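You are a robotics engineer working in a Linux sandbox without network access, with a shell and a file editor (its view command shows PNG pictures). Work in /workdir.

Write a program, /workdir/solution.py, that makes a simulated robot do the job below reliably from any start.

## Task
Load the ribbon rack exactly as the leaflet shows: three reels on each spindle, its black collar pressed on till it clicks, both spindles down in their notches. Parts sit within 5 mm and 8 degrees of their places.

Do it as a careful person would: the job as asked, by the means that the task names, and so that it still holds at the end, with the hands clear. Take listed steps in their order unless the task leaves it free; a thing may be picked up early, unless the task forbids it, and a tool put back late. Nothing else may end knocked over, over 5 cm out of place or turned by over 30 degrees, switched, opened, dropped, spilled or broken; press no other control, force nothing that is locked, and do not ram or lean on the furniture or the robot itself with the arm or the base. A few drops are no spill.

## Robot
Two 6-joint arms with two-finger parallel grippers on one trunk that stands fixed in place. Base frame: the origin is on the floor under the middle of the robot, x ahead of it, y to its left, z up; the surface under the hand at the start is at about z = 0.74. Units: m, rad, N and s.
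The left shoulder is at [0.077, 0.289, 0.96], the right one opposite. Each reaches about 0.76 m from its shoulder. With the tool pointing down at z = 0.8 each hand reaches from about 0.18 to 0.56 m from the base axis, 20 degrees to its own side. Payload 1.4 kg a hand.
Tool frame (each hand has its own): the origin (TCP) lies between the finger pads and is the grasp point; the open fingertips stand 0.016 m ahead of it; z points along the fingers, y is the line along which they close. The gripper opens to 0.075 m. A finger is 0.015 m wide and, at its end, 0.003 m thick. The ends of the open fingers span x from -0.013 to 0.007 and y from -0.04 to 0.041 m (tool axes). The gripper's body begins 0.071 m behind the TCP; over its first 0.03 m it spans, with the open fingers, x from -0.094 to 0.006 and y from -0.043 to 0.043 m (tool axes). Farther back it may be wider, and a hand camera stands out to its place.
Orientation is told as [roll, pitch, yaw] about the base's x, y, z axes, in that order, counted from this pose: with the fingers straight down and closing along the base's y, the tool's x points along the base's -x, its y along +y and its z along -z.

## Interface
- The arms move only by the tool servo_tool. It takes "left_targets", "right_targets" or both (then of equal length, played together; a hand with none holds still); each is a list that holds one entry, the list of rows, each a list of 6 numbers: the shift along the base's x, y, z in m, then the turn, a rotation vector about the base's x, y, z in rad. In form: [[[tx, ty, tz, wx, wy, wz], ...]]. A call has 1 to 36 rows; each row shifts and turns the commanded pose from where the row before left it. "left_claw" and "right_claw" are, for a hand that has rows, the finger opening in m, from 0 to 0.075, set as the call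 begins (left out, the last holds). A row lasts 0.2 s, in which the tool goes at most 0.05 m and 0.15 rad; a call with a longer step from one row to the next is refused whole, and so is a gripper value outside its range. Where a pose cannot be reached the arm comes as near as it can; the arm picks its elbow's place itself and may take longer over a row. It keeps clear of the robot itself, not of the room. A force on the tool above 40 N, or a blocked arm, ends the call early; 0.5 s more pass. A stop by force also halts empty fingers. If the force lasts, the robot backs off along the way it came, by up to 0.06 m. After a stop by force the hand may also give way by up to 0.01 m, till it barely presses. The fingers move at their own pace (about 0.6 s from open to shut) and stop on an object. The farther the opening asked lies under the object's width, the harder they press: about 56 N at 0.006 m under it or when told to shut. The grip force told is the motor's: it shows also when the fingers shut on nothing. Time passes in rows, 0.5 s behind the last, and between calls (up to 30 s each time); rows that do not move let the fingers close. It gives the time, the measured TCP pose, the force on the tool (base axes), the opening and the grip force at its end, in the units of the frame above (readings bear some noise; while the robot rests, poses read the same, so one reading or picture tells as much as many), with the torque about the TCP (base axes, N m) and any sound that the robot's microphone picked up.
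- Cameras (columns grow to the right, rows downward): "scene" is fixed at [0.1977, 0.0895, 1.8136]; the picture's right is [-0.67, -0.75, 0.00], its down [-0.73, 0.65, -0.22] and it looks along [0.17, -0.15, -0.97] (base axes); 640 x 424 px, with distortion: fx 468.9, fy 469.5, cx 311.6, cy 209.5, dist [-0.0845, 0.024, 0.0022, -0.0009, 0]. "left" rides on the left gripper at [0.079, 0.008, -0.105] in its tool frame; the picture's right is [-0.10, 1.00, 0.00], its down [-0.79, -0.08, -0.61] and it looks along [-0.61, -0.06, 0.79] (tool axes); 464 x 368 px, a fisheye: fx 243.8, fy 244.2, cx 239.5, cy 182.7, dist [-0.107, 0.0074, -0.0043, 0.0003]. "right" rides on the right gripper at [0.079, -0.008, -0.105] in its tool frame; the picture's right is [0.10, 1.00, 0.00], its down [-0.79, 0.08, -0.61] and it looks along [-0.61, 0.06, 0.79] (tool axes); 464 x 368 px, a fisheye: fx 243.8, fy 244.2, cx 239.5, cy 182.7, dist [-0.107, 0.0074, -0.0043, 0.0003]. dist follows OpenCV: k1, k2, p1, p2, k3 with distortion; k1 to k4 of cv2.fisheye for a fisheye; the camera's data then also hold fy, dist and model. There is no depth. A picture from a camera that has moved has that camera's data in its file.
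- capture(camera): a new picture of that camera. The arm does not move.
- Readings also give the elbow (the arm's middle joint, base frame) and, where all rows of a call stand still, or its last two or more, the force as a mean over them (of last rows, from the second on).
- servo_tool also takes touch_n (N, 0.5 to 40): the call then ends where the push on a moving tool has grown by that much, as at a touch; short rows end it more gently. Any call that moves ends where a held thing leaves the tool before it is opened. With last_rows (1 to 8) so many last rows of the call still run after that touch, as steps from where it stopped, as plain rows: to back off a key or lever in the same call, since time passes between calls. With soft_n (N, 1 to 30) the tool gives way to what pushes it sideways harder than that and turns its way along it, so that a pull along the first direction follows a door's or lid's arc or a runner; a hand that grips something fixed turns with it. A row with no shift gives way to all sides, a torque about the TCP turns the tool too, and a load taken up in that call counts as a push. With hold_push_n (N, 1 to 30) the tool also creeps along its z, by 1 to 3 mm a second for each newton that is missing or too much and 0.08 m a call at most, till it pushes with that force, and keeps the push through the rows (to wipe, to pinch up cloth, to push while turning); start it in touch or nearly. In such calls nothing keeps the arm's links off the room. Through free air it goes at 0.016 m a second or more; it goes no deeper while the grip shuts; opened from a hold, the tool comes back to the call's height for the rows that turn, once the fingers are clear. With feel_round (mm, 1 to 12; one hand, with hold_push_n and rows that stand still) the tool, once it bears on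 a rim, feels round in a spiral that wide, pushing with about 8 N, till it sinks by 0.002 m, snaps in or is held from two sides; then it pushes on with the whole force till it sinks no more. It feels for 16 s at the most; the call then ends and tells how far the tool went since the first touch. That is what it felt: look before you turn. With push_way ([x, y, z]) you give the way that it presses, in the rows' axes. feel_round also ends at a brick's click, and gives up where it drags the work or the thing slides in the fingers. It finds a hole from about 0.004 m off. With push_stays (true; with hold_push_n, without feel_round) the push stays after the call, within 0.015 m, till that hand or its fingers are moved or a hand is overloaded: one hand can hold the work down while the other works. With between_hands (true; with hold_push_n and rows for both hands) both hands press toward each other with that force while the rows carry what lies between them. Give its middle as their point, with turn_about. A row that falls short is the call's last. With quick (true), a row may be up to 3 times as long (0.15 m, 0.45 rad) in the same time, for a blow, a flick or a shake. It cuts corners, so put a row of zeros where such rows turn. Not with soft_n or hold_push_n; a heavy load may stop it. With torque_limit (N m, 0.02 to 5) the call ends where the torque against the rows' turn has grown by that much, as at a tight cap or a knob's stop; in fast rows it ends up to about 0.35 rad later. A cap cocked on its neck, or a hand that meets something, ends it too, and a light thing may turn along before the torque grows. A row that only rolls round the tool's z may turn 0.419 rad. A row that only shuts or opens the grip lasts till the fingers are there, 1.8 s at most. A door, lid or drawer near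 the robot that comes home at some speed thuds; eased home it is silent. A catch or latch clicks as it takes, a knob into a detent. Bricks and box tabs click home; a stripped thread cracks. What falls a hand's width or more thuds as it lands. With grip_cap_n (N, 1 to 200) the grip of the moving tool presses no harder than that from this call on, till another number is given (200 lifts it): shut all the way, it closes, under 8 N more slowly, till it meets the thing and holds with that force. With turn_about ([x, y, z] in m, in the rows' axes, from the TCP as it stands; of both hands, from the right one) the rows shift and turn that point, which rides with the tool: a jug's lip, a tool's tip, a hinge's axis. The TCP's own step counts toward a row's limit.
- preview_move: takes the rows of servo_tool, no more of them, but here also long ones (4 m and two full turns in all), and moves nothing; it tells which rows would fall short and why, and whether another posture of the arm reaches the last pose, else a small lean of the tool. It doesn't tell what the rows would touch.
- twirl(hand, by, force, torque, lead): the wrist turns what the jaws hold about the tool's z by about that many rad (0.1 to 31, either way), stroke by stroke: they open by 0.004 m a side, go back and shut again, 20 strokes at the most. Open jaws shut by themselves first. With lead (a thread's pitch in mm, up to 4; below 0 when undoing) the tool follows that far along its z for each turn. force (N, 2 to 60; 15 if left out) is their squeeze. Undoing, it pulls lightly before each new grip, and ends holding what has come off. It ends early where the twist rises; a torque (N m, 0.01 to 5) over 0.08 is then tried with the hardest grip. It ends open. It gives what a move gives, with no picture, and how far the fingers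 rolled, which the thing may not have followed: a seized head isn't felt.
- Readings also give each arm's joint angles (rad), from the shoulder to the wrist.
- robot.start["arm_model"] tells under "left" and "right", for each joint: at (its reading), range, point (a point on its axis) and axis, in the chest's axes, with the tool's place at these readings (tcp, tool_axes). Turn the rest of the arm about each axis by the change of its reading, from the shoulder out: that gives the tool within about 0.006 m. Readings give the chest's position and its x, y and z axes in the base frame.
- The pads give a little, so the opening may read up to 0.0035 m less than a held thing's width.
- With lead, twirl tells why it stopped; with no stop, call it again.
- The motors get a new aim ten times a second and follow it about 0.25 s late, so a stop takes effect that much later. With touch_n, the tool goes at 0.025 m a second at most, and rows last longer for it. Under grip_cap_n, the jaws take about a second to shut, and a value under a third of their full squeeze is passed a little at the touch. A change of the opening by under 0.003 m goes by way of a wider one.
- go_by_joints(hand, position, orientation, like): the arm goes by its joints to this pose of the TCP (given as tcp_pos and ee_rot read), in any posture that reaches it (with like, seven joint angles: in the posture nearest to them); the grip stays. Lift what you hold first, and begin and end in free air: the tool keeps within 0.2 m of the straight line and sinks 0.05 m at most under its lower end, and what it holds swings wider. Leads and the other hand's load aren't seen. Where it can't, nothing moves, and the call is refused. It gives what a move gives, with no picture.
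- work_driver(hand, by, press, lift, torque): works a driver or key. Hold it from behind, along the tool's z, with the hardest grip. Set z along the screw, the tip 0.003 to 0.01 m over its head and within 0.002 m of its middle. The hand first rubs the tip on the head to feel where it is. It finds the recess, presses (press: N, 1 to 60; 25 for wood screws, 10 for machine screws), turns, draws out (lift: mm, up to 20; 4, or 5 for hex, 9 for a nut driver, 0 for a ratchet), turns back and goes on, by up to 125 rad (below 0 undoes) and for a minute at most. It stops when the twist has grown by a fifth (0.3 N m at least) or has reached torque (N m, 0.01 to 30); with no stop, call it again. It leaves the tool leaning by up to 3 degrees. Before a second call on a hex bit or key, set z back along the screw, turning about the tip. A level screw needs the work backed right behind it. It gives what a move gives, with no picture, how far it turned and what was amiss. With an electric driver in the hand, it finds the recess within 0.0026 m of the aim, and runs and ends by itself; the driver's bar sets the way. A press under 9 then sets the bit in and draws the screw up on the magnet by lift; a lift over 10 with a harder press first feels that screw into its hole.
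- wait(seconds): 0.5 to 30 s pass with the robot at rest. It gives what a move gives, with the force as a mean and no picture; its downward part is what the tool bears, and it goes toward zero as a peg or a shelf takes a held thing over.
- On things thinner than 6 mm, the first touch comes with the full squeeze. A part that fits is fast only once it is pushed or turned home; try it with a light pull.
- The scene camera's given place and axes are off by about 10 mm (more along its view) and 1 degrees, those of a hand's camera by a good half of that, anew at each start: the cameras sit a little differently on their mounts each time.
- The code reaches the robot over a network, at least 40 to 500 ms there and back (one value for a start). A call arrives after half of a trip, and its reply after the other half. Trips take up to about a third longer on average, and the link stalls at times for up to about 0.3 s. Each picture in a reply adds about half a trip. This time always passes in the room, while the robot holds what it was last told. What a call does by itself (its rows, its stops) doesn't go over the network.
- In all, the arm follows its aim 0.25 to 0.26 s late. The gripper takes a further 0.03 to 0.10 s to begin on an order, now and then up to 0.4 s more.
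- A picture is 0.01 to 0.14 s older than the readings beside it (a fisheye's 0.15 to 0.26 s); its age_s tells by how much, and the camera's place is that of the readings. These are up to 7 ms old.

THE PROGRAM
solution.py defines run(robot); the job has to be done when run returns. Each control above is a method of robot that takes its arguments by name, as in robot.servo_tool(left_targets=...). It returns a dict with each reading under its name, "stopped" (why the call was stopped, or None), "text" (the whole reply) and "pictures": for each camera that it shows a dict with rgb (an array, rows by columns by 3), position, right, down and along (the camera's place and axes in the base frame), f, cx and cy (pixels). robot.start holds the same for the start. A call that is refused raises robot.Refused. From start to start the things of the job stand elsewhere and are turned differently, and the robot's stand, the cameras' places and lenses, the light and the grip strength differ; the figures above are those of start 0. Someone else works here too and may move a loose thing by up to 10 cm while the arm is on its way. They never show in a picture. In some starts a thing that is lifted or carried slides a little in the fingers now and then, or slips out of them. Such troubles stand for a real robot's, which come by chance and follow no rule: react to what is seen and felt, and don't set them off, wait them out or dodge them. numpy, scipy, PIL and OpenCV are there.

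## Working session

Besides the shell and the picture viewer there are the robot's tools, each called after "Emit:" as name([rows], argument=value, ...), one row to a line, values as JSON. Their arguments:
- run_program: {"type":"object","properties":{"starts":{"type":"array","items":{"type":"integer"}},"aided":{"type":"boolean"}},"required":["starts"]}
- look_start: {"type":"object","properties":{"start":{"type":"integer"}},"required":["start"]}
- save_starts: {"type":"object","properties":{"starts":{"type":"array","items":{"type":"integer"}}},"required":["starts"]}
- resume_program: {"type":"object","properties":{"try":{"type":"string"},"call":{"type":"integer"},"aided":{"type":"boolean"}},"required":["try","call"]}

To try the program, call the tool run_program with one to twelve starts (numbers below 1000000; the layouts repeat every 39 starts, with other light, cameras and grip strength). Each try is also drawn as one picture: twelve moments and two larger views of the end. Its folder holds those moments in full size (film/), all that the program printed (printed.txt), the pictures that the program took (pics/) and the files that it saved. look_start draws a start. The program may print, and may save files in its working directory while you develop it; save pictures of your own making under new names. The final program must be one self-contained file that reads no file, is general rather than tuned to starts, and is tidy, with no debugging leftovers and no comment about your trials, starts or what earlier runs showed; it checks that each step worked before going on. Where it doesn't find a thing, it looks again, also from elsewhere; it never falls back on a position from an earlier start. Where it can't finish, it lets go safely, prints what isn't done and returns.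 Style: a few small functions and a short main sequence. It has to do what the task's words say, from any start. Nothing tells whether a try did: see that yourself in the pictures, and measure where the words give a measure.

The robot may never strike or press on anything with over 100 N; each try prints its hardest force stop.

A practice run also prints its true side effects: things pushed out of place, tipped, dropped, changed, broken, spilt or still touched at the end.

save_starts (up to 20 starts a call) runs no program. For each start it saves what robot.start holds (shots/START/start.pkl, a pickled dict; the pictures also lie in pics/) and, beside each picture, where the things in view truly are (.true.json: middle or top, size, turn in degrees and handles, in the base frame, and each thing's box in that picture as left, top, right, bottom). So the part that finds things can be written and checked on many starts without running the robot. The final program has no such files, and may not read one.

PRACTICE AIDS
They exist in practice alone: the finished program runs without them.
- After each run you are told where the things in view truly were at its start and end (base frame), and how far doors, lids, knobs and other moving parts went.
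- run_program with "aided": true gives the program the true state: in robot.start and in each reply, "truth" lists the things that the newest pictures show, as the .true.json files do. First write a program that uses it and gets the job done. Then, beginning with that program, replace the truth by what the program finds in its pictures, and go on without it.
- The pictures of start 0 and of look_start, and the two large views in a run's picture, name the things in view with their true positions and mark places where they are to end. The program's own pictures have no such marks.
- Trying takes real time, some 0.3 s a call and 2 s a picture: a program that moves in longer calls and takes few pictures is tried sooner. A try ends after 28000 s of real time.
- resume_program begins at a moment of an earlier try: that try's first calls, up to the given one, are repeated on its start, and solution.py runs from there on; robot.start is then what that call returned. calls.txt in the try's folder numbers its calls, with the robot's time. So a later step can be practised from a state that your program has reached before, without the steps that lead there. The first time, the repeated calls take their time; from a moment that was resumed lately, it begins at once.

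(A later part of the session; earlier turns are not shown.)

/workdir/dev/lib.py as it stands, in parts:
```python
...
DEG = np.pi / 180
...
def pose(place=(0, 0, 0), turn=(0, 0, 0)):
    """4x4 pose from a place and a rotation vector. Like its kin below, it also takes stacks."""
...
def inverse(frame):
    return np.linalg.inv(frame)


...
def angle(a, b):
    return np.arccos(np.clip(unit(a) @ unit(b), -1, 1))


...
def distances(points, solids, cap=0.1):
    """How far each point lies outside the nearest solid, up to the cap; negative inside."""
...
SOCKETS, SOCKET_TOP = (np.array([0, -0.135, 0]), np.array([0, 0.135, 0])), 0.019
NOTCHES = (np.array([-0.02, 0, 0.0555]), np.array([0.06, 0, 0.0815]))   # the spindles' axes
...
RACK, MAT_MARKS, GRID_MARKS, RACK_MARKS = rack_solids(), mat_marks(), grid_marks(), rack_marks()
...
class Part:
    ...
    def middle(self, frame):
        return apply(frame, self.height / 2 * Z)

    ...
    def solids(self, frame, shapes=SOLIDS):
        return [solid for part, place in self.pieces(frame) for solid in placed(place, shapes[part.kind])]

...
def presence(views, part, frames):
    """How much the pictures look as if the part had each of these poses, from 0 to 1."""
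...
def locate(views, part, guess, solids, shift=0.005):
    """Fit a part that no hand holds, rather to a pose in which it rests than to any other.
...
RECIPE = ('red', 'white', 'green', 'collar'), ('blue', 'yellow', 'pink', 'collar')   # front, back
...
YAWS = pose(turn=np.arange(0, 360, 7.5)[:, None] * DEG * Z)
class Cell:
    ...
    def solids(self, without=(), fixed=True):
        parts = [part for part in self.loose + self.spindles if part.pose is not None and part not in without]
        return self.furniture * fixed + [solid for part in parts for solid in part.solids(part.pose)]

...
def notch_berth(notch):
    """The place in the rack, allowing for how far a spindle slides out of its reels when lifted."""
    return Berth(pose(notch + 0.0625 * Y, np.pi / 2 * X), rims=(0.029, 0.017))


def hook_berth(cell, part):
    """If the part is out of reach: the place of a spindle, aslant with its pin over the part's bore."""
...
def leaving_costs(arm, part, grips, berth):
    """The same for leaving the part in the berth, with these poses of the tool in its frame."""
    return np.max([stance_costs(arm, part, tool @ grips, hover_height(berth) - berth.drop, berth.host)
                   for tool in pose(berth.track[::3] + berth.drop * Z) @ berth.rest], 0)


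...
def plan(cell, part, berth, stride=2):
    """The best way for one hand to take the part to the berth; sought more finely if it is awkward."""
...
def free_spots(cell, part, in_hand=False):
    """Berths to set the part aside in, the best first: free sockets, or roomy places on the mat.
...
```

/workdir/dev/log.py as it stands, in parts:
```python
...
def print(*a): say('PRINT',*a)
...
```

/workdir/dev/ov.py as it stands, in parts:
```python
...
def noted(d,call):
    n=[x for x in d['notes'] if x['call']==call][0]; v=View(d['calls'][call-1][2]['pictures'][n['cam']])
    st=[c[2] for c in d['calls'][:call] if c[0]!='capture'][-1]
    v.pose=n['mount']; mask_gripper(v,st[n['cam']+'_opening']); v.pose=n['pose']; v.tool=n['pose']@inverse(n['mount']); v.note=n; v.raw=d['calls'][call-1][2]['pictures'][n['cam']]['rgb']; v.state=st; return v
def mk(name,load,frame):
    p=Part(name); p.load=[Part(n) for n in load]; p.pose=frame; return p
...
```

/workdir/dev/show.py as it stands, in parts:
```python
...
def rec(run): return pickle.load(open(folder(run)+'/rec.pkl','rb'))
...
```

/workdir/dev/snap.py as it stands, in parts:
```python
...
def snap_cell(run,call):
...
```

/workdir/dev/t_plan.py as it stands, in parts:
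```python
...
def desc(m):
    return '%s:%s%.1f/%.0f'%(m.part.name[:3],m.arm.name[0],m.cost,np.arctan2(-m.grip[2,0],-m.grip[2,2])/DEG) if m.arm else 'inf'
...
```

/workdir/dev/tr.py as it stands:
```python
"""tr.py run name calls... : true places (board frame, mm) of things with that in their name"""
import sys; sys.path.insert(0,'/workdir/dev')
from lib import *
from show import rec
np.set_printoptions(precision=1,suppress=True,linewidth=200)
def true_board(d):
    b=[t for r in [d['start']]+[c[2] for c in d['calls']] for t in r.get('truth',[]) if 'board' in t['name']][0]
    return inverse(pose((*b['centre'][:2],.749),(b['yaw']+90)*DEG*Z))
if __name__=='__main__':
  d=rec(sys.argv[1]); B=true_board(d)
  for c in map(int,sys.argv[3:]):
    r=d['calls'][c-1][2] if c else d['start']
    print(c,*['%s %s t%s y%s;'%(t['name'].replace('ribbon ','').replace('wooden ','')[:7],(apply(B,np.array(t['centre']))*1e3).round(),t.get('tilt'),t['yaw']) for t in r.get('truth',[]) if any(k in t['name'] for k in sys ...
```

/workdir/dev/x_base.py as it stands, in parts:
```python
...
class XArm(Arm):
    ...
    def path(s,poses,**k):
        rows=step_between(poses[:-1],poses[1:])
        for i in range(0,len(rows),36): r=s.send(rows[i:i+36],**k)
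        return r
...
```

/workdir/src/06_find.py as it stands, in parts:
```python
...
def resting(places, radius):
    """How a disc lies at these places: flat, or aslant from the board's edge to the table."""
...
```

View /workdir/view/m.png

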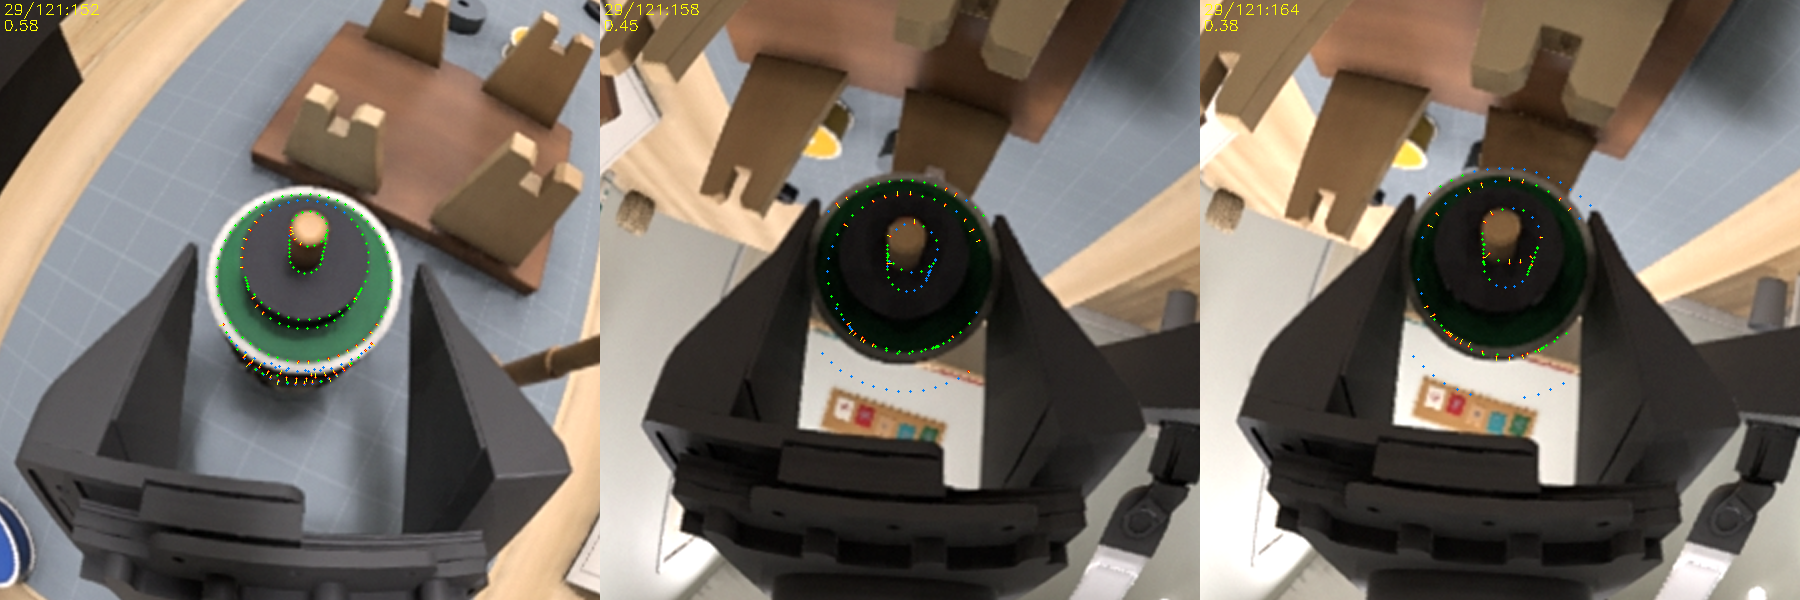

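```bash
cd /workdir; awk '$1>=62 && $1<=84' runs/029_start174/log.txt | grep -v "  look \|survey" | cut -c1-165; python3 dev/tr.py 29/174 spindle 70 72 74 76 78 80 82 84 | cut -c1-200; awk '$1>=84' runs/029_start174/log.txt | grep "TAKE\|PUT\|PRINT\|match\|hold" | cut -c1-150 | head -50
```

```text
  62   122s      nudge r [-17.    0.7   0. ] [  75.5 -225.1   16.4] lag [-12.    1.3 -14.9] F [ 6.6  2.8 -0.4] 
  63   123s      nudge r [-15.1   1.    0. ] [  60.6 -223.7   15.8] lag [-12.2   1.2 -14.2] F [-1.9  0.5  0.5] 
  64   124s      nudge r [-15.    1.8   0. ] [  46.  -221.8   16. ] lag [-12.4   1.4 -14.2] F [ 5.3  2.5 -0.4] 
  65   125s      nudge r [-15.2   2.3   0. ] [  30.1 -219.5   16. ] lag [-11.5   2.  -14.2] F [ 4.8  3.2 -0.3] 
  66   126s      nudge r [-14.3   2.6   0. ] [  16.7 -216.4   16.5] lag [-12.4   1.7 -14.5] F [11.4  4.4 -1.8] 
  67   127s      nudge r [-15.4   2.2   0. ] [   1.1 -213.7   15.8] lag [-12.1   1.7 -13.8] F [ 3.9  2.3 -0.3] 
  68   128s      nudge r [-14.7   2.1   0. ] [ -12.9 -211.6   15.8] lag [-12.6   2.1 -13.7] F [ 6.8  3.1 -0.5] 
  69   129s      nudge r [-15.3   2.5   0. ] [ -28. -209.   16.] lag [-12.6   2.3 -13.7] F [ 6.6  3.  -1.6] 
  70   132s      nudge r [ 0.   0.  57.7] [ -46.7 -201.1   50.6] lag [ 2.3 -3.2  6.8] F [ 1.1 -0.3 -2.8] 
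  71   133s      nudge r [0.  0.  1.7] [ -45.9 -201.6   51.8] lag [ 1.4 -2.7  7.3] F [-0.6 -0.3 -0.4] 
  72   133s     hold spindle True 0.81 best 0.81 [-0.2  0.  -0.4  0.1 -1.4 -0. ] foot [ -43.9 -202.1   53. ]
  72   133s PUT spindle [ 41.9 240.8   2.3]
  73   139s      travel r [ 42.6 241.8  41.3] lag [-0.  -1.7 -3.9] F [0.4 0.4 0.6] 
  74   139s     hold spindle True 0.84 best 0.84 [ 0.4  0.1 -0.3  0.2 -0.6 -0.1] foot [ 41.7 241.4  37.6]
  75   141s      glide r [ 39.4 241.5  27.5] lag [ 2.4 -0.2  0. ] F [-2.3 -3.5  0.8] 
  76   142s      nudge r [  1.8  -0.5 -12.6] [ 41.6 242.8  16.9] lag [ 2.  -1.4 -2.1] F [-1.9 -3.4  1.6] 
  77   143s      nudge r [  0.2  -1.4 -14.6] [ 42.5 241.3   2.7] lag [ 1.6 -1.1 -2.5] F [0.  2.5 0.6] 
  78   144s      glide r [ -4.  256.5  63.3] lag [ 0.1 -0.6 -0.3] F [-0.1 -0.7 -0.2] 
  79   145s      grip r [ -3.9 256.6  63.3] lag [ 0.  -0.5 -0.3] F [ 0.5 -0.6  0.2] 
  80   147s      glide r [-26.1 258.5 108.1] lag [-1.1  0.5  4.7] F [-0.2 -3.1 -0.8] 
  81   147s     loc spindle 0 0.10 [10.9  9.7 10.9] at [ 46.2 240.4   0.1] moved [ 39.  -13.7  10.1] axis [-0.1  0.4 57.3]
  82   155s      travel r [-522.6 -196.2  251. ] lag [1.1 2.6 2. ] F [ 2.  -1.2  0.9] 
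  83   159s      travel l [  7.7 254.8 202.1] lag [-0.2  0.1 -2. ] F [-0.2  0.   1.4] 
  84   159s     loc spindle 0 0.14 [14.1  6.4 17.3] at [ 43.3 241.8   1.4] moved [ 1.2 -0.  -0.7] axis [-31.6  11.6  46.4]
  84   159s     match spindle 2 None
  84   159s     match spindle 2 None
  84   159s     match spindle 2 (array([-89. , 261. ,  27.8]), array([ 55.6, -12.4,  -6.4]))
  84   159s PRINT Setback: the spindle part is not where it was.
  84   159s RECOVER 2
  84   159s TAKE spindle by right cost 0.7 lean 30 from [-67.1 181.7  -0.5] to [  69.6 -354.9   24.7]
70 spindle [-68. 182.  64.] t0 y146.0; spindle [ -81. -187.  103.] t36 y124.0;
72 spindle [-68. 182.  64.] t0 y146.0; spindle [ -80. -187.  105.] t36 y124.0;
74 spindle [-68. 182.  64.] t0 y146.0; spindle [  6. 255.  89.] t36 y174.0;
76 spindle [-68. 182.  64.] t0 y146.0; spindle [  6. 257.  69.] t36 y175.0;
78 spindle [-68. 182.  64.] t0 y146.0; spindle [  7. 255.  54.] t36 y174.0;
80 spindle [-68. 182.  64.] t0 y146.0; spindle [-27. 247.  21.] t83 y125.0;
82 spindle [-68. 182.  64.] t0 y146.0; spindle [-27. 247.  21.] t83 y125.0;
84 spindle [-68. 182.  64.] t0 y146.0; spindle [-27. 247.  21.] t83 y125.0;
  84   159s     match spindle 2 None
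  84   159s     match spindle 2 None
  84   159s     match spindle 2 (array([-89. , 261. ,  27.8]), array([ 55.6, -12.4,  -6.4]))
  84   159s PRINT Setback: the spindle part is not where it was.
  84   159s TAKE spindle by right cost 0.7 lean 30 from [-67.1 181.7  -0.5] to [  69.6 -354.9   24.7]
  94   193s     hold spindle True 0.81 best 0.81 [-0.6  0.   0.1 -0.2 -0.7  0.1] foot [  70.  -350.7   60.4]
  97   196s     hold spindle True 0.77 best 0.77 [-0.2  0.  -1.1  0.1  1.5 -0.1] foot [  71.8 -353.8   41.2]
 114   214s     hold spindle True 0.72 best 0.72 [-0.3 -0.   1.2 -0.  -1.   0. ] foot [ -62.8 -278.8   52.6]
 114   214s PUT spindle [   0.  -135.     1.5]
 116   222s     hold spindle True 0.65 best 0.65 [-0.5  0.  -0.2 -0.1  1.5  0. ] foot [  -3.7 -136.7   45.5]
 130   240s TAKE spindle by left cost 3.5 lean 65 from [-89.  261.   27.8] to [  0.  135.    1.5]
 140   287s PRINT Setback: the fingers have missed the spindle part.
 142   289s TAKE spindle by left cost 3.8 lean 70 from [-88.5 260.   27.4] to [  0.  135.    1.5]
 149   330s PUT spindle [  0.  135.    1.5]
 151   336s     hold spindle True 0.50 best 0.50 [-2.6 -0.1  1.   0.3  0.9 -1. ] foot [ -0.4 133.4  48.6]
 159   348s     hold spindle True 0.35 best 0.44 [ 6.2 -0.3  7.1 -0.1  4.9  0.2] foot [ -2.7 137.2  24.7]
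 159   348s PRINT Setback: the spindle part sits askew in the fingers.
 162   357s     hold spindle True 0.22 best 0.47 [-7.3  0.3 -4.7  0.2 -5.7 -0.8] foot [ -3.5 133.6 159.5]
 162   357s PUT spindle [  0.  135.    1.5]
 164   366s     hold spindle True 0.52 best 0.52 [-0.2  0.   1.2 -0.  -0.3  0. ] foot [  3.7 134.5  44.4]
 170   376s     hold spindle True 0.45 best 0.48 [ 0.2 -0.  -0.4  0.   0.5 -0. ] foot [  0.5 137.8  32.4]
 176   386s     hold spindle True 0.45 best 0.49 [ 0.1 -0.1  0.2  0.   1.2 -0. ] foot [ -0.3 136.9  31.4]
 185   398s     hold spindle True 0.49 best 0.49 [ 0.1 -0.1  0.3 -0.   0.2  0.1] foot [  1.3 138.1  31.6]
 190   406s     hold spindle True 0.38 best 0.52 [-1.  -0.2  3.8  0.1 -1.1 -0.5] foot [  6.  134.5  31.6]
 198   417s     hold spindle True 0.36 best 0.46 [ 0.5  0.4 -6.8  0.1 -1.1 -0.3] foot [ -5.4 140.4  32.6]
 205   428s     hold spindle True 0.43 best 0.45 [ 0.2  0.2 -1.1  0.1 -0.2 -0.1] foot [  1.3 138.9  31.6]
 211   438s     hold spindle True 0.43 best 0.46 [-0.5  0.  -0.3  0.1  2.  -0.2] foot [  0.2 138.1  34.1]
 220   450s     hold spindle True 0.33 best 0.45 [ 1.7  0.2 -2.8 -0.   0.5  0.1] foot [ -1.7 139.6  31.4]
 220   450s PRINT Setback: the spindle part sits askew in the fingers.
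 223   459s     hold spindle True 0.35 best 0.42 [ 2.1  0.2 -2.5  0.  -0.3 -0.1] foot [ -6.9 140.3 151.9]
 223   459s PUT spindle [  0.  135.    1.5]
 225   469s     hold spindle False 0.38 best 0.38 [0. 0. 0. 0. 0. 0.] foot [  0.6 133.5  45.3]
 225   469s PRINT Setback: the spindle part sits askew in the fingers.
 228   477s     hold spindle False 0.40 best 0.41 [0. 0. 0. 0. 0. 0.] foot [ -1.3 136.1 149.9]
 228   477s PUT spindle [  0.  135.    1.5]
 230   484s     hold spindle True 0.41 best 0.41 [ 0.   0.1 -0.2  0.   1.3 -0. ] foot [ -1.  135.7  44.6]
 230   484s PRINT Setback: the spindle part sits askew in the fingers.
 233   492s     hold spindle False 0.39 best 0.42 [0. 0. 0. 0. 0. 0.] foot [  0.5 136.  149.8]
 233   492s PUT spindle [-56.5 254.6  18.4]
 235   503s     hold spindle True 0.30 best 0.44 [ 1.7  0.2 -7.8 -0.1 -3.7  0.2] foot [-52.1 252.5  57.8]
 237   510s PRINT Setback: the spindle part does not go down.
 240   515s     hold spindle False 0.29 best 0.40 [0. 0. 0. 0. 0. 0.] foot [-57.6 254.2 170.7]
 240   515s PUT spindle [  0.  135.    1.5]
 242   526s     hold spindle False 0.36 best 0.41 [0. 0. 0. 0. 0. 0.] foot [  2.7 132.9  43.3]
 242   526s PRINT Setback: the spindle part sits askew in the fingers.
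```

```bash
cd /workdir; awk '$1>=130 && $1<=165' runs/029_start174/log.txt | grep -v "  look \|survey" | cut -c1-165; python3 dev/tr.py 29/174 spindle 134 140 144 148 151 159 164 225| cut -c1-200;  grep "^ *13[0-9] .*look\|^ *14[0-9] .*look" runs/029_start174/log.txt | cut -c1-60; cat dev/snap.py
```

```text
 130   240s     loc pink 0 0.75 [75.3 74.7 73.4] at [ -57.1 -282.5   -0.5] moved [ 3.8 -9.9 -0.5] axis [ 0.5 -0.3 57.3]
 130   240s TAKE spindle by left cost 3.5 lean 65 from [-89.  261.   27.8] to [  0.  135.    1.5]
 131   274s      travel r [-522.9 -196.1  248.8] lag [-0.7  2.2  1.8] F [ 2.  -1.3 -0.1] 
 132   277s      travel l [  2.3 249.9  83.1] lag [-2.3  0.8 -1.7] F [0.  0.3 0.5] 
 133   277s     loc spindle 0 0.46 [46.2 44.8] at [-89.1 259.8  27.3] moved [ 0.  -0.5 -0.4] axis [ 55.7 -11.8  -6.3]
 134   280s      glide l [ -6.6 248.3  54.2] lag [-2.1  0.4 -1.9] F [-0.1  0.3  1.2] 
 135   280s     loc spindle 0 0.53 [52.6 57.2] at [-88.5 260.   27.4] moved [ 0.5 -0.1 -0.4] axis [ 55.6 -12.1  -6.7]
 136   282s      nudge l [ -8.7  -1.9 -26.1] [-17.1 246.7  27.2] lag [-0.7  0.1 -0.9] F [-0.1  1.5  1.9] 
 137   283s      grip l [-18.  246.7  26.5] lag [-0.4 -0.1 -0.2] F [-0.4 -0.2  1.3] 
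 138   284s      glide l [-18.  246.7  26.5] lag [ 0.1 -0.   0. ] F [ 1.7  0.3 -0.6] 
 139   286s      grip l [-17.9 246.6  26.5] lag [0.1 0.1 0. ] F [1.3 0.1 0.1] 
 140   287s      glide l [ -4.6 249.   77. ] lag [2.  0.8 2.1] F [-0.1 -0.1 -1.5] 
 140   287s PRINT Setback: the fingers have missed the spindle part.
 140   287s RECOVER 3
 141   288s      nudge l [ 0.  0. 17.] [ -4.9 249.5  94. ] lag [2.4 0.5 2. ] F [ 5.  -0.1 -3.9] 
 142   289s      nudge l [0. 0. 0.] [ -4.8 249.3  93.8] lag [2.4 0.8 2.2] F [-0.8 -0.7 -1. ] 
 142   289s TAKE spindle by left cost 3.8 lean 70 from [-88.5 260.   27.4] to [  0.  135.    1.5]
 143   322s      travel l [ -2.1 259.6  78. ] lag [ 0.9 -0.   1.1] F [ 1.  -0.2 -0.5] 
 144   322s     loc spindle 0 0.46 [45.6 51.5] at [-88.7 260.3  27.9] moved [-0.3  0.1  0.1] axis [ 55.5 -12.2  -7. ]
 145   324s      glide l [ -7.1 254.6  51.9] lag [-1.8 -0.2 -0.9] F [0.3 1.3 0.8] 
 146   324s     loc spindle 0 0.52 [51.5 52.5] at [-88.3 260.8  28.7] moved [ 0.1 -0.  -0. ] axis [ 55.3 -12.7  -7.7]
 147   326s      nudge l [ -9.4  -5.5 -24.9] [-16.  248.4  27.6] lag [-2.1  0.2 -0.8] F [-1.6 -0.3  2. ] 
 148   328s      grip l [-20.9 248.2  33.8] lag [ 2.7  0.6 -7.2] F [0.7 1.  1.9] 
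 149   330s      glide l [-88.6 256.2  68.7] lag [0.  0.5 2.4] F [ 2.7  0.4 -4.2] 
 149   330s   held, opening 8.6 force 34
 149   330s PUT spindle [  0.  135.    1.5]
 150   336s      travel l [  0.9 134.1  45.7] lag [-0.3  1.  -1.7] F [-0.6  0.6  2. ] 
 151   336s     hold spindle True 0.50 best 0.50 [-2.6 -0.1  1.   0.3  0.9 -1. ] foot [ -0.4 133.4  48.6]
 152   341s      glide l [ -0.6 133.5  40.1] lag [-0.2  1.6 -1.6] F [1.4 1.1 1.2] 
 153   342s      nudge l [  0.4   1.1 -17.1] [  0.5 134.   21.8] lag [-0.5  1.7 -0.2] F [-0.9  0.7  2.7] 
 153   342s   rim at [  0. 135.  19.]
 154   343s      nudge l [-0.4  0.7  0. ] [ -0.4 136.2  20.6] lag [-0.   0.5  1. ] F [ 1.8 -0.8 -0.5] 
 155   344s      nudge l [ 0.3 -0.8  0. ] [ -0.  135.5  21.1] lag [0.5 0.5 0.5] F [ 0.3 -0.5  0.6] 
 156   346s      nudge l [  0.   -0.3 -12.6] [  2.4 127.9  19.9] lag [ -1.6   5.4 -10.1] F [-5.   0.5  8.1] 
 156   346s   RIM spindle left 19 False calls 3
 157   347s      nudge l [ 0.   0.  26.1] [ -2.2 136.1  32.8] lag [ 1.6 -0.7  2.2] F [ 1.3 -0.6 -1.9] 
 158   348s      nudge l [0. 0. 0.] [ -2.2 136.1  32.8] lag [ 1.7 -0.7  2.2] F [-0.2  0.4 -2. ] 
 159   348s     hold spindle True 0.35 best 0.44 [ 6.2 -0.3  7.1 -0.1  4.9  0.2] foot [ -2.7 137.2  24.7]
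 159   348s PRINT Setback: the spindle part sits askew in the fingers.
 159   348s RECOVER 4
 160   356s      nudge l [  0.    0.  129.6] [ -2.2 138.8 149.8] lag [-0.2 -0.6  4.7] F [-3.7 -1.7 -3.6] 
 161   357s      nudge l [0.  0.  0.5] [ -2.2 138.9 150.1] lag [ 0.6 -0.3  4.9] F [ 0.1 -0.5 -2.3] 
 162   357s     hold spindle True 0.22 best 0.47 [-7.3  0.3 -4.7  0.2 -5.7 -0.8] foot [ -3.5 133.6 159.5]
 162   357s PUT spindle [  0.  135.    1.5]
 163   366s      travel l [  0.6 133.5  45.1] lag [-0.5  1.8 -1.2] F [-0.3 -0.9  1. ] 
 164   366s     hold spindle True 0.52 best 0.52 [-0.2  0.   1.2 -0.  -0.3  0. ] foot [  3.7 134.5  44.4]
 165   372s      glide l [  1.4 136.4  33.6] lag [-0.7 -0.8  0.7] F [0.9 0.1 3.2] 
134 spindle [  -0. -134.   65.] t0 y111.0; spindle [-27. 247.  21.] t83 y125.0;
140 spindle [  -0. -134.   65.] t0 y111.0; spindle [-28. 247.  21.] t83 y125.0;
144 spindle [  -0. -134.   65.] t0 y111.0; spindle [-28. 247.  21.] t83 y125.0;
148 spindle [  -0. -134.   65.] t0 y111.0; spindle [-28. 242.  21.] t83 y126.0;
151 spindle [  -0. -134.   65.] t0 y111.0; spindle [  0. 132. 111.] t178 y44.0;
159 spindle [  -0. -134.   65.] t0 y111.0; spindle [ -3. 136.  96.] t179 y44.0;
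164 spindle [  -0. -134.   65.] t0 y111.0; spindle [  0. 136. 107.] t180 y126.0;
225 spindle [  -0. -134.   65.] t0 y111.0; spindle [ -1. 126. 109.] t164 y37.0;
 130   240s   look r  542/807 [ 0.8  1.4  0.6  0.1 -0.2  0. 
 133   277s   look l  717/905 [-1.5  2.5 -1.3 -0.1  0.2 -0. 
 135   280s   look l  671/876 [-0.5  0.4 -0.2  0.1 -0.  -0. 
 144   322s   look l  698/906 [-0.2 -0.7 -0.1 -0.1  0.2 -0.1
 146   324s   look l  628/816 [ 0.3  0.1  0.3 -0.  -0.   0. 
"""snap_cell(run,call): the Cell as it was at the last TAKE at or before this call"""
import sys; sys.path.insert(0,'/workdir/dev')
import lib
from lib import *
from show import rec
from t_plan import desc
np.set_printoptions(precision=2,suppress=True,linewidth=200)
def snap_cell(run,call):
    d=rec(run); k=max(c for c in d['snaps'] if c<=call); s=d['snaps'][k]
    c=Cell.__new__(Cell); c.robot=None; c.state=s['state']; c.board=s['board']; c.furniture=s['furniture']; c.clicks=s['clicks']; c.busy=None
    def mk(n,f,l):
        p=Part(n); p.pose=f; p.load=[Part(x) for x in l]; return p
    c.loose=[mk(*p) for p in s['loose']]; c.spindles=[mk(*p) for p in s['spindles']]; c.arms=[]
    for a in s['arms']:
        arm=Arm.__new__(Arm); vars(arm).update(a); arm.cell=c; arm.held=None; arm.portraits=[]; c.arms.append(arm)
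    return c
```

```bash
cd /workdir; cat dev/ov.py | head -30; cat > dev/t_rack.py <<'EOF'
"""locate + presence for racked spindles in the views of the final check"""
import sys,glob; sys.path.insert(0,'/workdir/dev')
from lib import *
from show import rec
from ov import noted,mk
np.set_printoptions(precision=2,suppress=True,linewidth=200)
for s in (119,120,122,123,124,125,127,128,213):
    L=open('/workdir/runs/029_start%d/log.txt'%s).read().split('\n')
    last=max(i for i,l in enumerate(L) if 'PUT spindle [60' in l)
    seek=[i for i,l in enumerate(L) if i>last and 'SEEK' in l][0]
    calls=[int(l.split()[0]) for l in L[seek:] if '  look' in l][:3]
    d=rec('29/%d'%s)
    for c in calls:
        v=noted(d,c); sp=[mk('spindle',list(n),notch_berth(k).rest) for n,k in zip(RECIPE,NOTCHES)]; out=[]
        for p,o in (sp,sp[::-1]):
            so=RACK+o.solids(o.pose); f,sh=locate([v],p,p.pose,so)
            out.append('share %.2f pres %.2f off %s ang %.1f'%(sh,presence([v],p,f[None])[0],(p.middle(f)-p.middle(p.pose))*1e3,angle(f[:3,2],p.pose[:3,2])/DEG))
        print(s,c,(v.eye*1e3).round(),' | '.join(out))
EOF
python3 dev/t_rack.py
```

```text
"""ov.py run cols half calls... : noted views with the fitted parts drawn -> view/m.png"""
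import sys; sys.path.insert(0,'/workdir/dev')
from lib import *
from show import rec,tile
def noted(d,call):
    n=[x for x in d['notes'] if x['call']==call][0]; v=View(d['calls'][call-1][2]['pictures'][n['cam']])
    st=[c[2] for c in d['calls'][:call] if c[0]!='capture'][-1]
    v.pose=n['mount']; mask_gripper(v,st[n['cam']+'_opening']); v.pose=n['pose']; v.tool=n['pose']@inverse(n['mount']); v.note=n; v.raw=d['calls'][call-1][2]['pictures'][n['cam']]['rgb']; v.state=st; return v
def mk(name,load,frame):
    p=Part(name); p.load=[Part(n) for n in load]; p.pose=frame; return p
def overlay(v,parts,sc=3,half=80,centre=None,dots=True):
    im=cv2.resize(np.clip(v.raw*1.25,0,255).astype(np.uint8),None,fx=sc,fy=sc,interpolation=cv2.INTER_CUBIC)
    solids=[s for p in parts for s in p.solids(p.pose)]
    for part,col in zip(parts,[(0,255,0),(255,0,255),(0,255,255)]*5):
        m=part.marks(v,part.pose,[s for p in parts if p is not part for s in p.solids(p.pose)])
        if dots:
          for p in v.project(m[:,0]): cv2.circle(im,tuple(np.round((p+.5)*sc-.5).astype(int).tolist()),1,col,-1)
    if centre is None: centre=parts[0].middle(parts[0].pose) if parts else v.tool[:3,3]
    c=((v.project(centre[None])[0])*sc).astype(int)
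    im=cv2.copyMakeBorder(im,*[half*sc*2]*4,cv2.BORDER_CONSTANT); c=np.clip(c+half*sc*2,half*sc,[im.shape[1]-half*sc,im.shape[0]-half*sc])
    return im[c[1]-half*sc:c[1]+half*sc,c[0]-half*sc:c[0]+half*sc].copy()
if __name__=='__main__':
    d=rec(sys.argv[1]); ims=[]; half=int(sys.argv[3]); sc=max(1,240//half)
    for c in sys.argv[4:]:
        v=noted(d,abs(int(c))); im=overlay(v,[mk(*p) for p in v.note['parts']][:2],sc,half,dots=int(c)>0); cv2.putText(im,c,(3,14),0,.5,(255,255,0),1); ims.append(im)
    tile(ims,int(sys.argv[2]))
119 381 [-153.   91.  284.] share 0.70 pres 0.09 off [-1.16  1.04  0.76] ang 0.6 | share 0.65 pres 0.15 off [ 0.41 -0.25  0.63] ang 0.7
119 383 [-102.   95.  284.] share 0.73 pres 0.07 off [-1.12  0.93  0.7 ] ang 0.4 | share 0.74 pres 0.12 off [-1.44  0.78  1.33] ang 0.5
119 385 [-180.   56.  304.] share 0.61 pres 0.23 off [-0.56  0.32  0.38] ang 1.2 | share 0.65 pres 0.00 off [-2.27  0.56  0.79] ang 3.3
120 390 [-128. -123.  280.] share 0.67 pres 0.02 off [-0.06 -1.74  0.4 ] ang 1.8 | share 0.80 pres 0.07 off [-0.24 -0.83  0.35] ang 0.5
120 392 [ -71. -115.  282.] share 0.74 pres 0.04 off [-0.53 -1.35  0.6 ] ang 2.2 | share 0.81 pres 0.07 off [-0.01  0.03 -0.35] ang 0.5
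120 394 [-145.  -71.  305.] share 0.66 pres 0.43 off [ 0.02 -0.2  -0.82] ang 0.7 | share 0.77 pres 0.30 off [ 2.31  0.44 -1.9 ] ang 0.8
122 311 [-126.  116.  279.] share 0.81 pres 0.08 off [-0.69  0.59  0.15] ang 0.9 | share 0.80 pres 0.14 off [-0.49  0.47  1.62] ang 0.7
122 313 [-118.  100.  279.] share 0.79 pres 0.10 off [-0.82  0.86  0.67] ang 0.7 | share 0.82 pres 0.19 off [-0.51  0.27  0.87] ang 0.3
122 315 [-185.   77.  300.] share 0.68 pres 0.10 off [-1.17  0.65  0.95] ang 0.0 | share 0.74 pres 0.00 off [-1.14  2.45 -0.44] ang 4.8
123 396 [-70. -60. 304.] share 0.64 pres 0.09 off [-0.44  0.09  0.77] ang 0.4 | share 0.79 pres 0.17 off [-0.49  0.08 -0.57] ang 0.2
123 398 [-84. -74. 281.] share 0.72 pres 0.17 off [-0.29  0.5   1.13] ang 0.4 | share 0.80 pres 0.12 off [-0.46  0.22 -0.24] ang 0.8
123 400 [-135.  -61.  303.] share 0.64 pres 0.36 off [-0.46  0.32  0.73] ang 0.6 | share 0.85 pres 0.31 off [ 0.72  0.13 -1.25] ang 0.4
124 348 [-123. -116.  275.] share 0.70 pres 0.04 off [ 0.34 -0.68  0.52] ang 1.3 | share 0.81 pres 0.07 off [-0.85 -0.23  0.58] ang 1.4
124 350 [-133. -101.  279.] share 0.72 pres 0.07 off [ 0.58 -0.01  0.18] ang 2.3 | share 0.80 pres 0.13 off [-0.84 -0.42  0.61] ang 1.6
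124 352 [-200.  -79.  302.] share 0.65 pres 0.10 off [-0.08  0.13  0.58] ang 1.0 | share 0.66 pres 0.00 off [ 0.36  0.13 -0.16] ang 2.3
125 301 [-131.  118.  285.] share 0.79 pres 0.08 off [-0.2  -0.36  0.3 ] ang 1.0 | share 0.78 pres 0.07 off [-0.48  1.78  1.62] ang 0.6
125 303 [-92.  92. 284.] share 0.80 pres 0.11 off [-0.1  -0.21  0.63] ang 0.4 | share 0.75 pres 0.10 off [-0.66  1.71  1.43] ang 0.2
125 305 [-79.  85. 284.] share 0.81 pres 0.11 off [0.02 0.28 1.25] ang 0.3 | share 0.73 pres 0.09 off [-0.66  1.83  1.27] ang 0.2
127 339 [-123.  113.  287.] share 0.83 pres 0.06 off [-0.14  0.9   0.17] ang 0.2 | share 0.81 pres 0.10 off [-0.74  1.78  2.21] ang 1.0
127 341 [-111.  102.  287.] share 0.81 pres 0.07 off [-0.31  1.02  0.85] ang 0.7 | share 0.84 pres 0.15 off [-0.95  1.73  2.1 ] ang 0.5
127 343 [-176.   76.  309.] share 0.69 pres 0.12 off [-0.2  -0.34  0.7 ] ang 0.4 | share 0.80 pres 0.02 off [-1.42  2.5  -0.37] ang 5.4
128 392 [-122.  113.  283.] share 0.79 pres 0.13 off [-1.02 -0.51  0.19] ang 1.2 | share 0.85 pres 0.14 off [-1.11  1.68  1.88] ang 0.5
128 394 [-69.  87. 285.] share 0.83 pres 0.16 off [-0.82  0.21  1.3 ] ang 0.1 | share 0.80 pres 0.14 off [-0.82  1.52  1.26] ang 0.3
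213 595 [-50. 141. 275.] share 0.82 pres 0.07 off [ 0.58  0.9  -0.13] ang 0.4 | share 0.84 pres 0.05 off [-0.36  0.62  1.06] ang 0.2
213 597 [  7. 151. 280.] share 0.80 pres 0.06 off [0.68 0.77 0.07] ang 0.4 | share 0.83 pres 0.02 off [0.27 0.3  1.3 ] ang 1.0
213 599 [-102.  155.  275.] share 0.79 pres 0.15 off [-0.02  0.61  0.27] ang 0.3 | share 0.84 pres 0.08 off [-0.49  0.43  0.95] ang 0.5
```

```bash
cd /workdir; cat > /tmp/t.py <<'EOF'
import sys; sys.path.insert(0,'/workdir/dev')
from snap import *
import re
c=snap_cell('29/174',60)
arm=c.arms[1]; sp=[p for p in c.loose if p.kind=='spindle']; print([p.pose[:3,3] for p in sp])
part=sp[1]; red=[p for p in c.loose if p.name=='red'][0]
b=hook_berth(c,red); m=plan(c,part,b); print(desc(m))
red.pose=resting(red.pose[:3,3]+b.track[-1],red.footing)
arm.held=part; arm.hold=inverse(m.grip); part.pose=pose(b.track[-1]+.04*Z)@b.rest
for s in free_spots(c,part,True):
    print(s.rest[:3,3],s.rest[:3,2],leaving_costs(arm,part,YAWS@inverse(arm.hold),s).min())
    if s.rest[2,2]<.9 and s.rest[2,2]>.5: break
print([distances(s+.06*Z,c.solids(without=[part])) for s in SOCKETS])
EOF
python3 /tmp/t.py; awk '$1>=40 && $1<=56' runs/029_start174/log.txt | grep "TAKE\|PUT\|hold" | cut -c1-150
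```

```text
[array([-0.07,  0.18, -0.  ]), array([-0.16, -0.16, -0.01])]
spi:r0.5/20
[ 0.   -0.14  0.  ] [0. 0. 1.] inf
[0.   0.14 0.  ] [0. 0. 1.] inf
[-0.06  0.25  0.02] [ 0.99  0.   -0.12] inf
[-0.04  0.21  0.02] [ 0.7   0.7  -0.12] inf
[0.01 0.19 0.02] [ 0.    0.99 -0.12] inf
[0.05 0.21 0.02] [-0.7   0.7  -0.12] inf
[0.07 0.25 0.02] [-0.99  0.   -0.12] inf
[0.05 0.3  0.02] [-0.7  -0.7  -0.12] inf
[0.01 0.32 0.02] [-0.   -0.99 -0.12] inf
[-0.04  0.3   0.02] [ 0.7  -0.7  -0.12] inf
[0.04 0.24 0.  ] [-0.53  0.21  0.82] 0.20532451174419325
[array(0.04, dtype=float32), array(0.04, dtype=float32)]
  42    87s TAKE spindle by right cost 0.5 lean 20 from [-160.7 -157.3   -9.1] to [ 107.3 -232.5   27.9]
  52   110s     hold spindle True 0.82 best 0.82 [-0.4 -0.   1.  -0.2 -0.4  0.1] foot [ 102.9 -235.1   61.7]
  55   113s     hold spindle True 0.81 best 0.81 [ 0.  -0.   0.   0.   0.1 -0. ] foot [ 112.1 -234.3   42.1]
```

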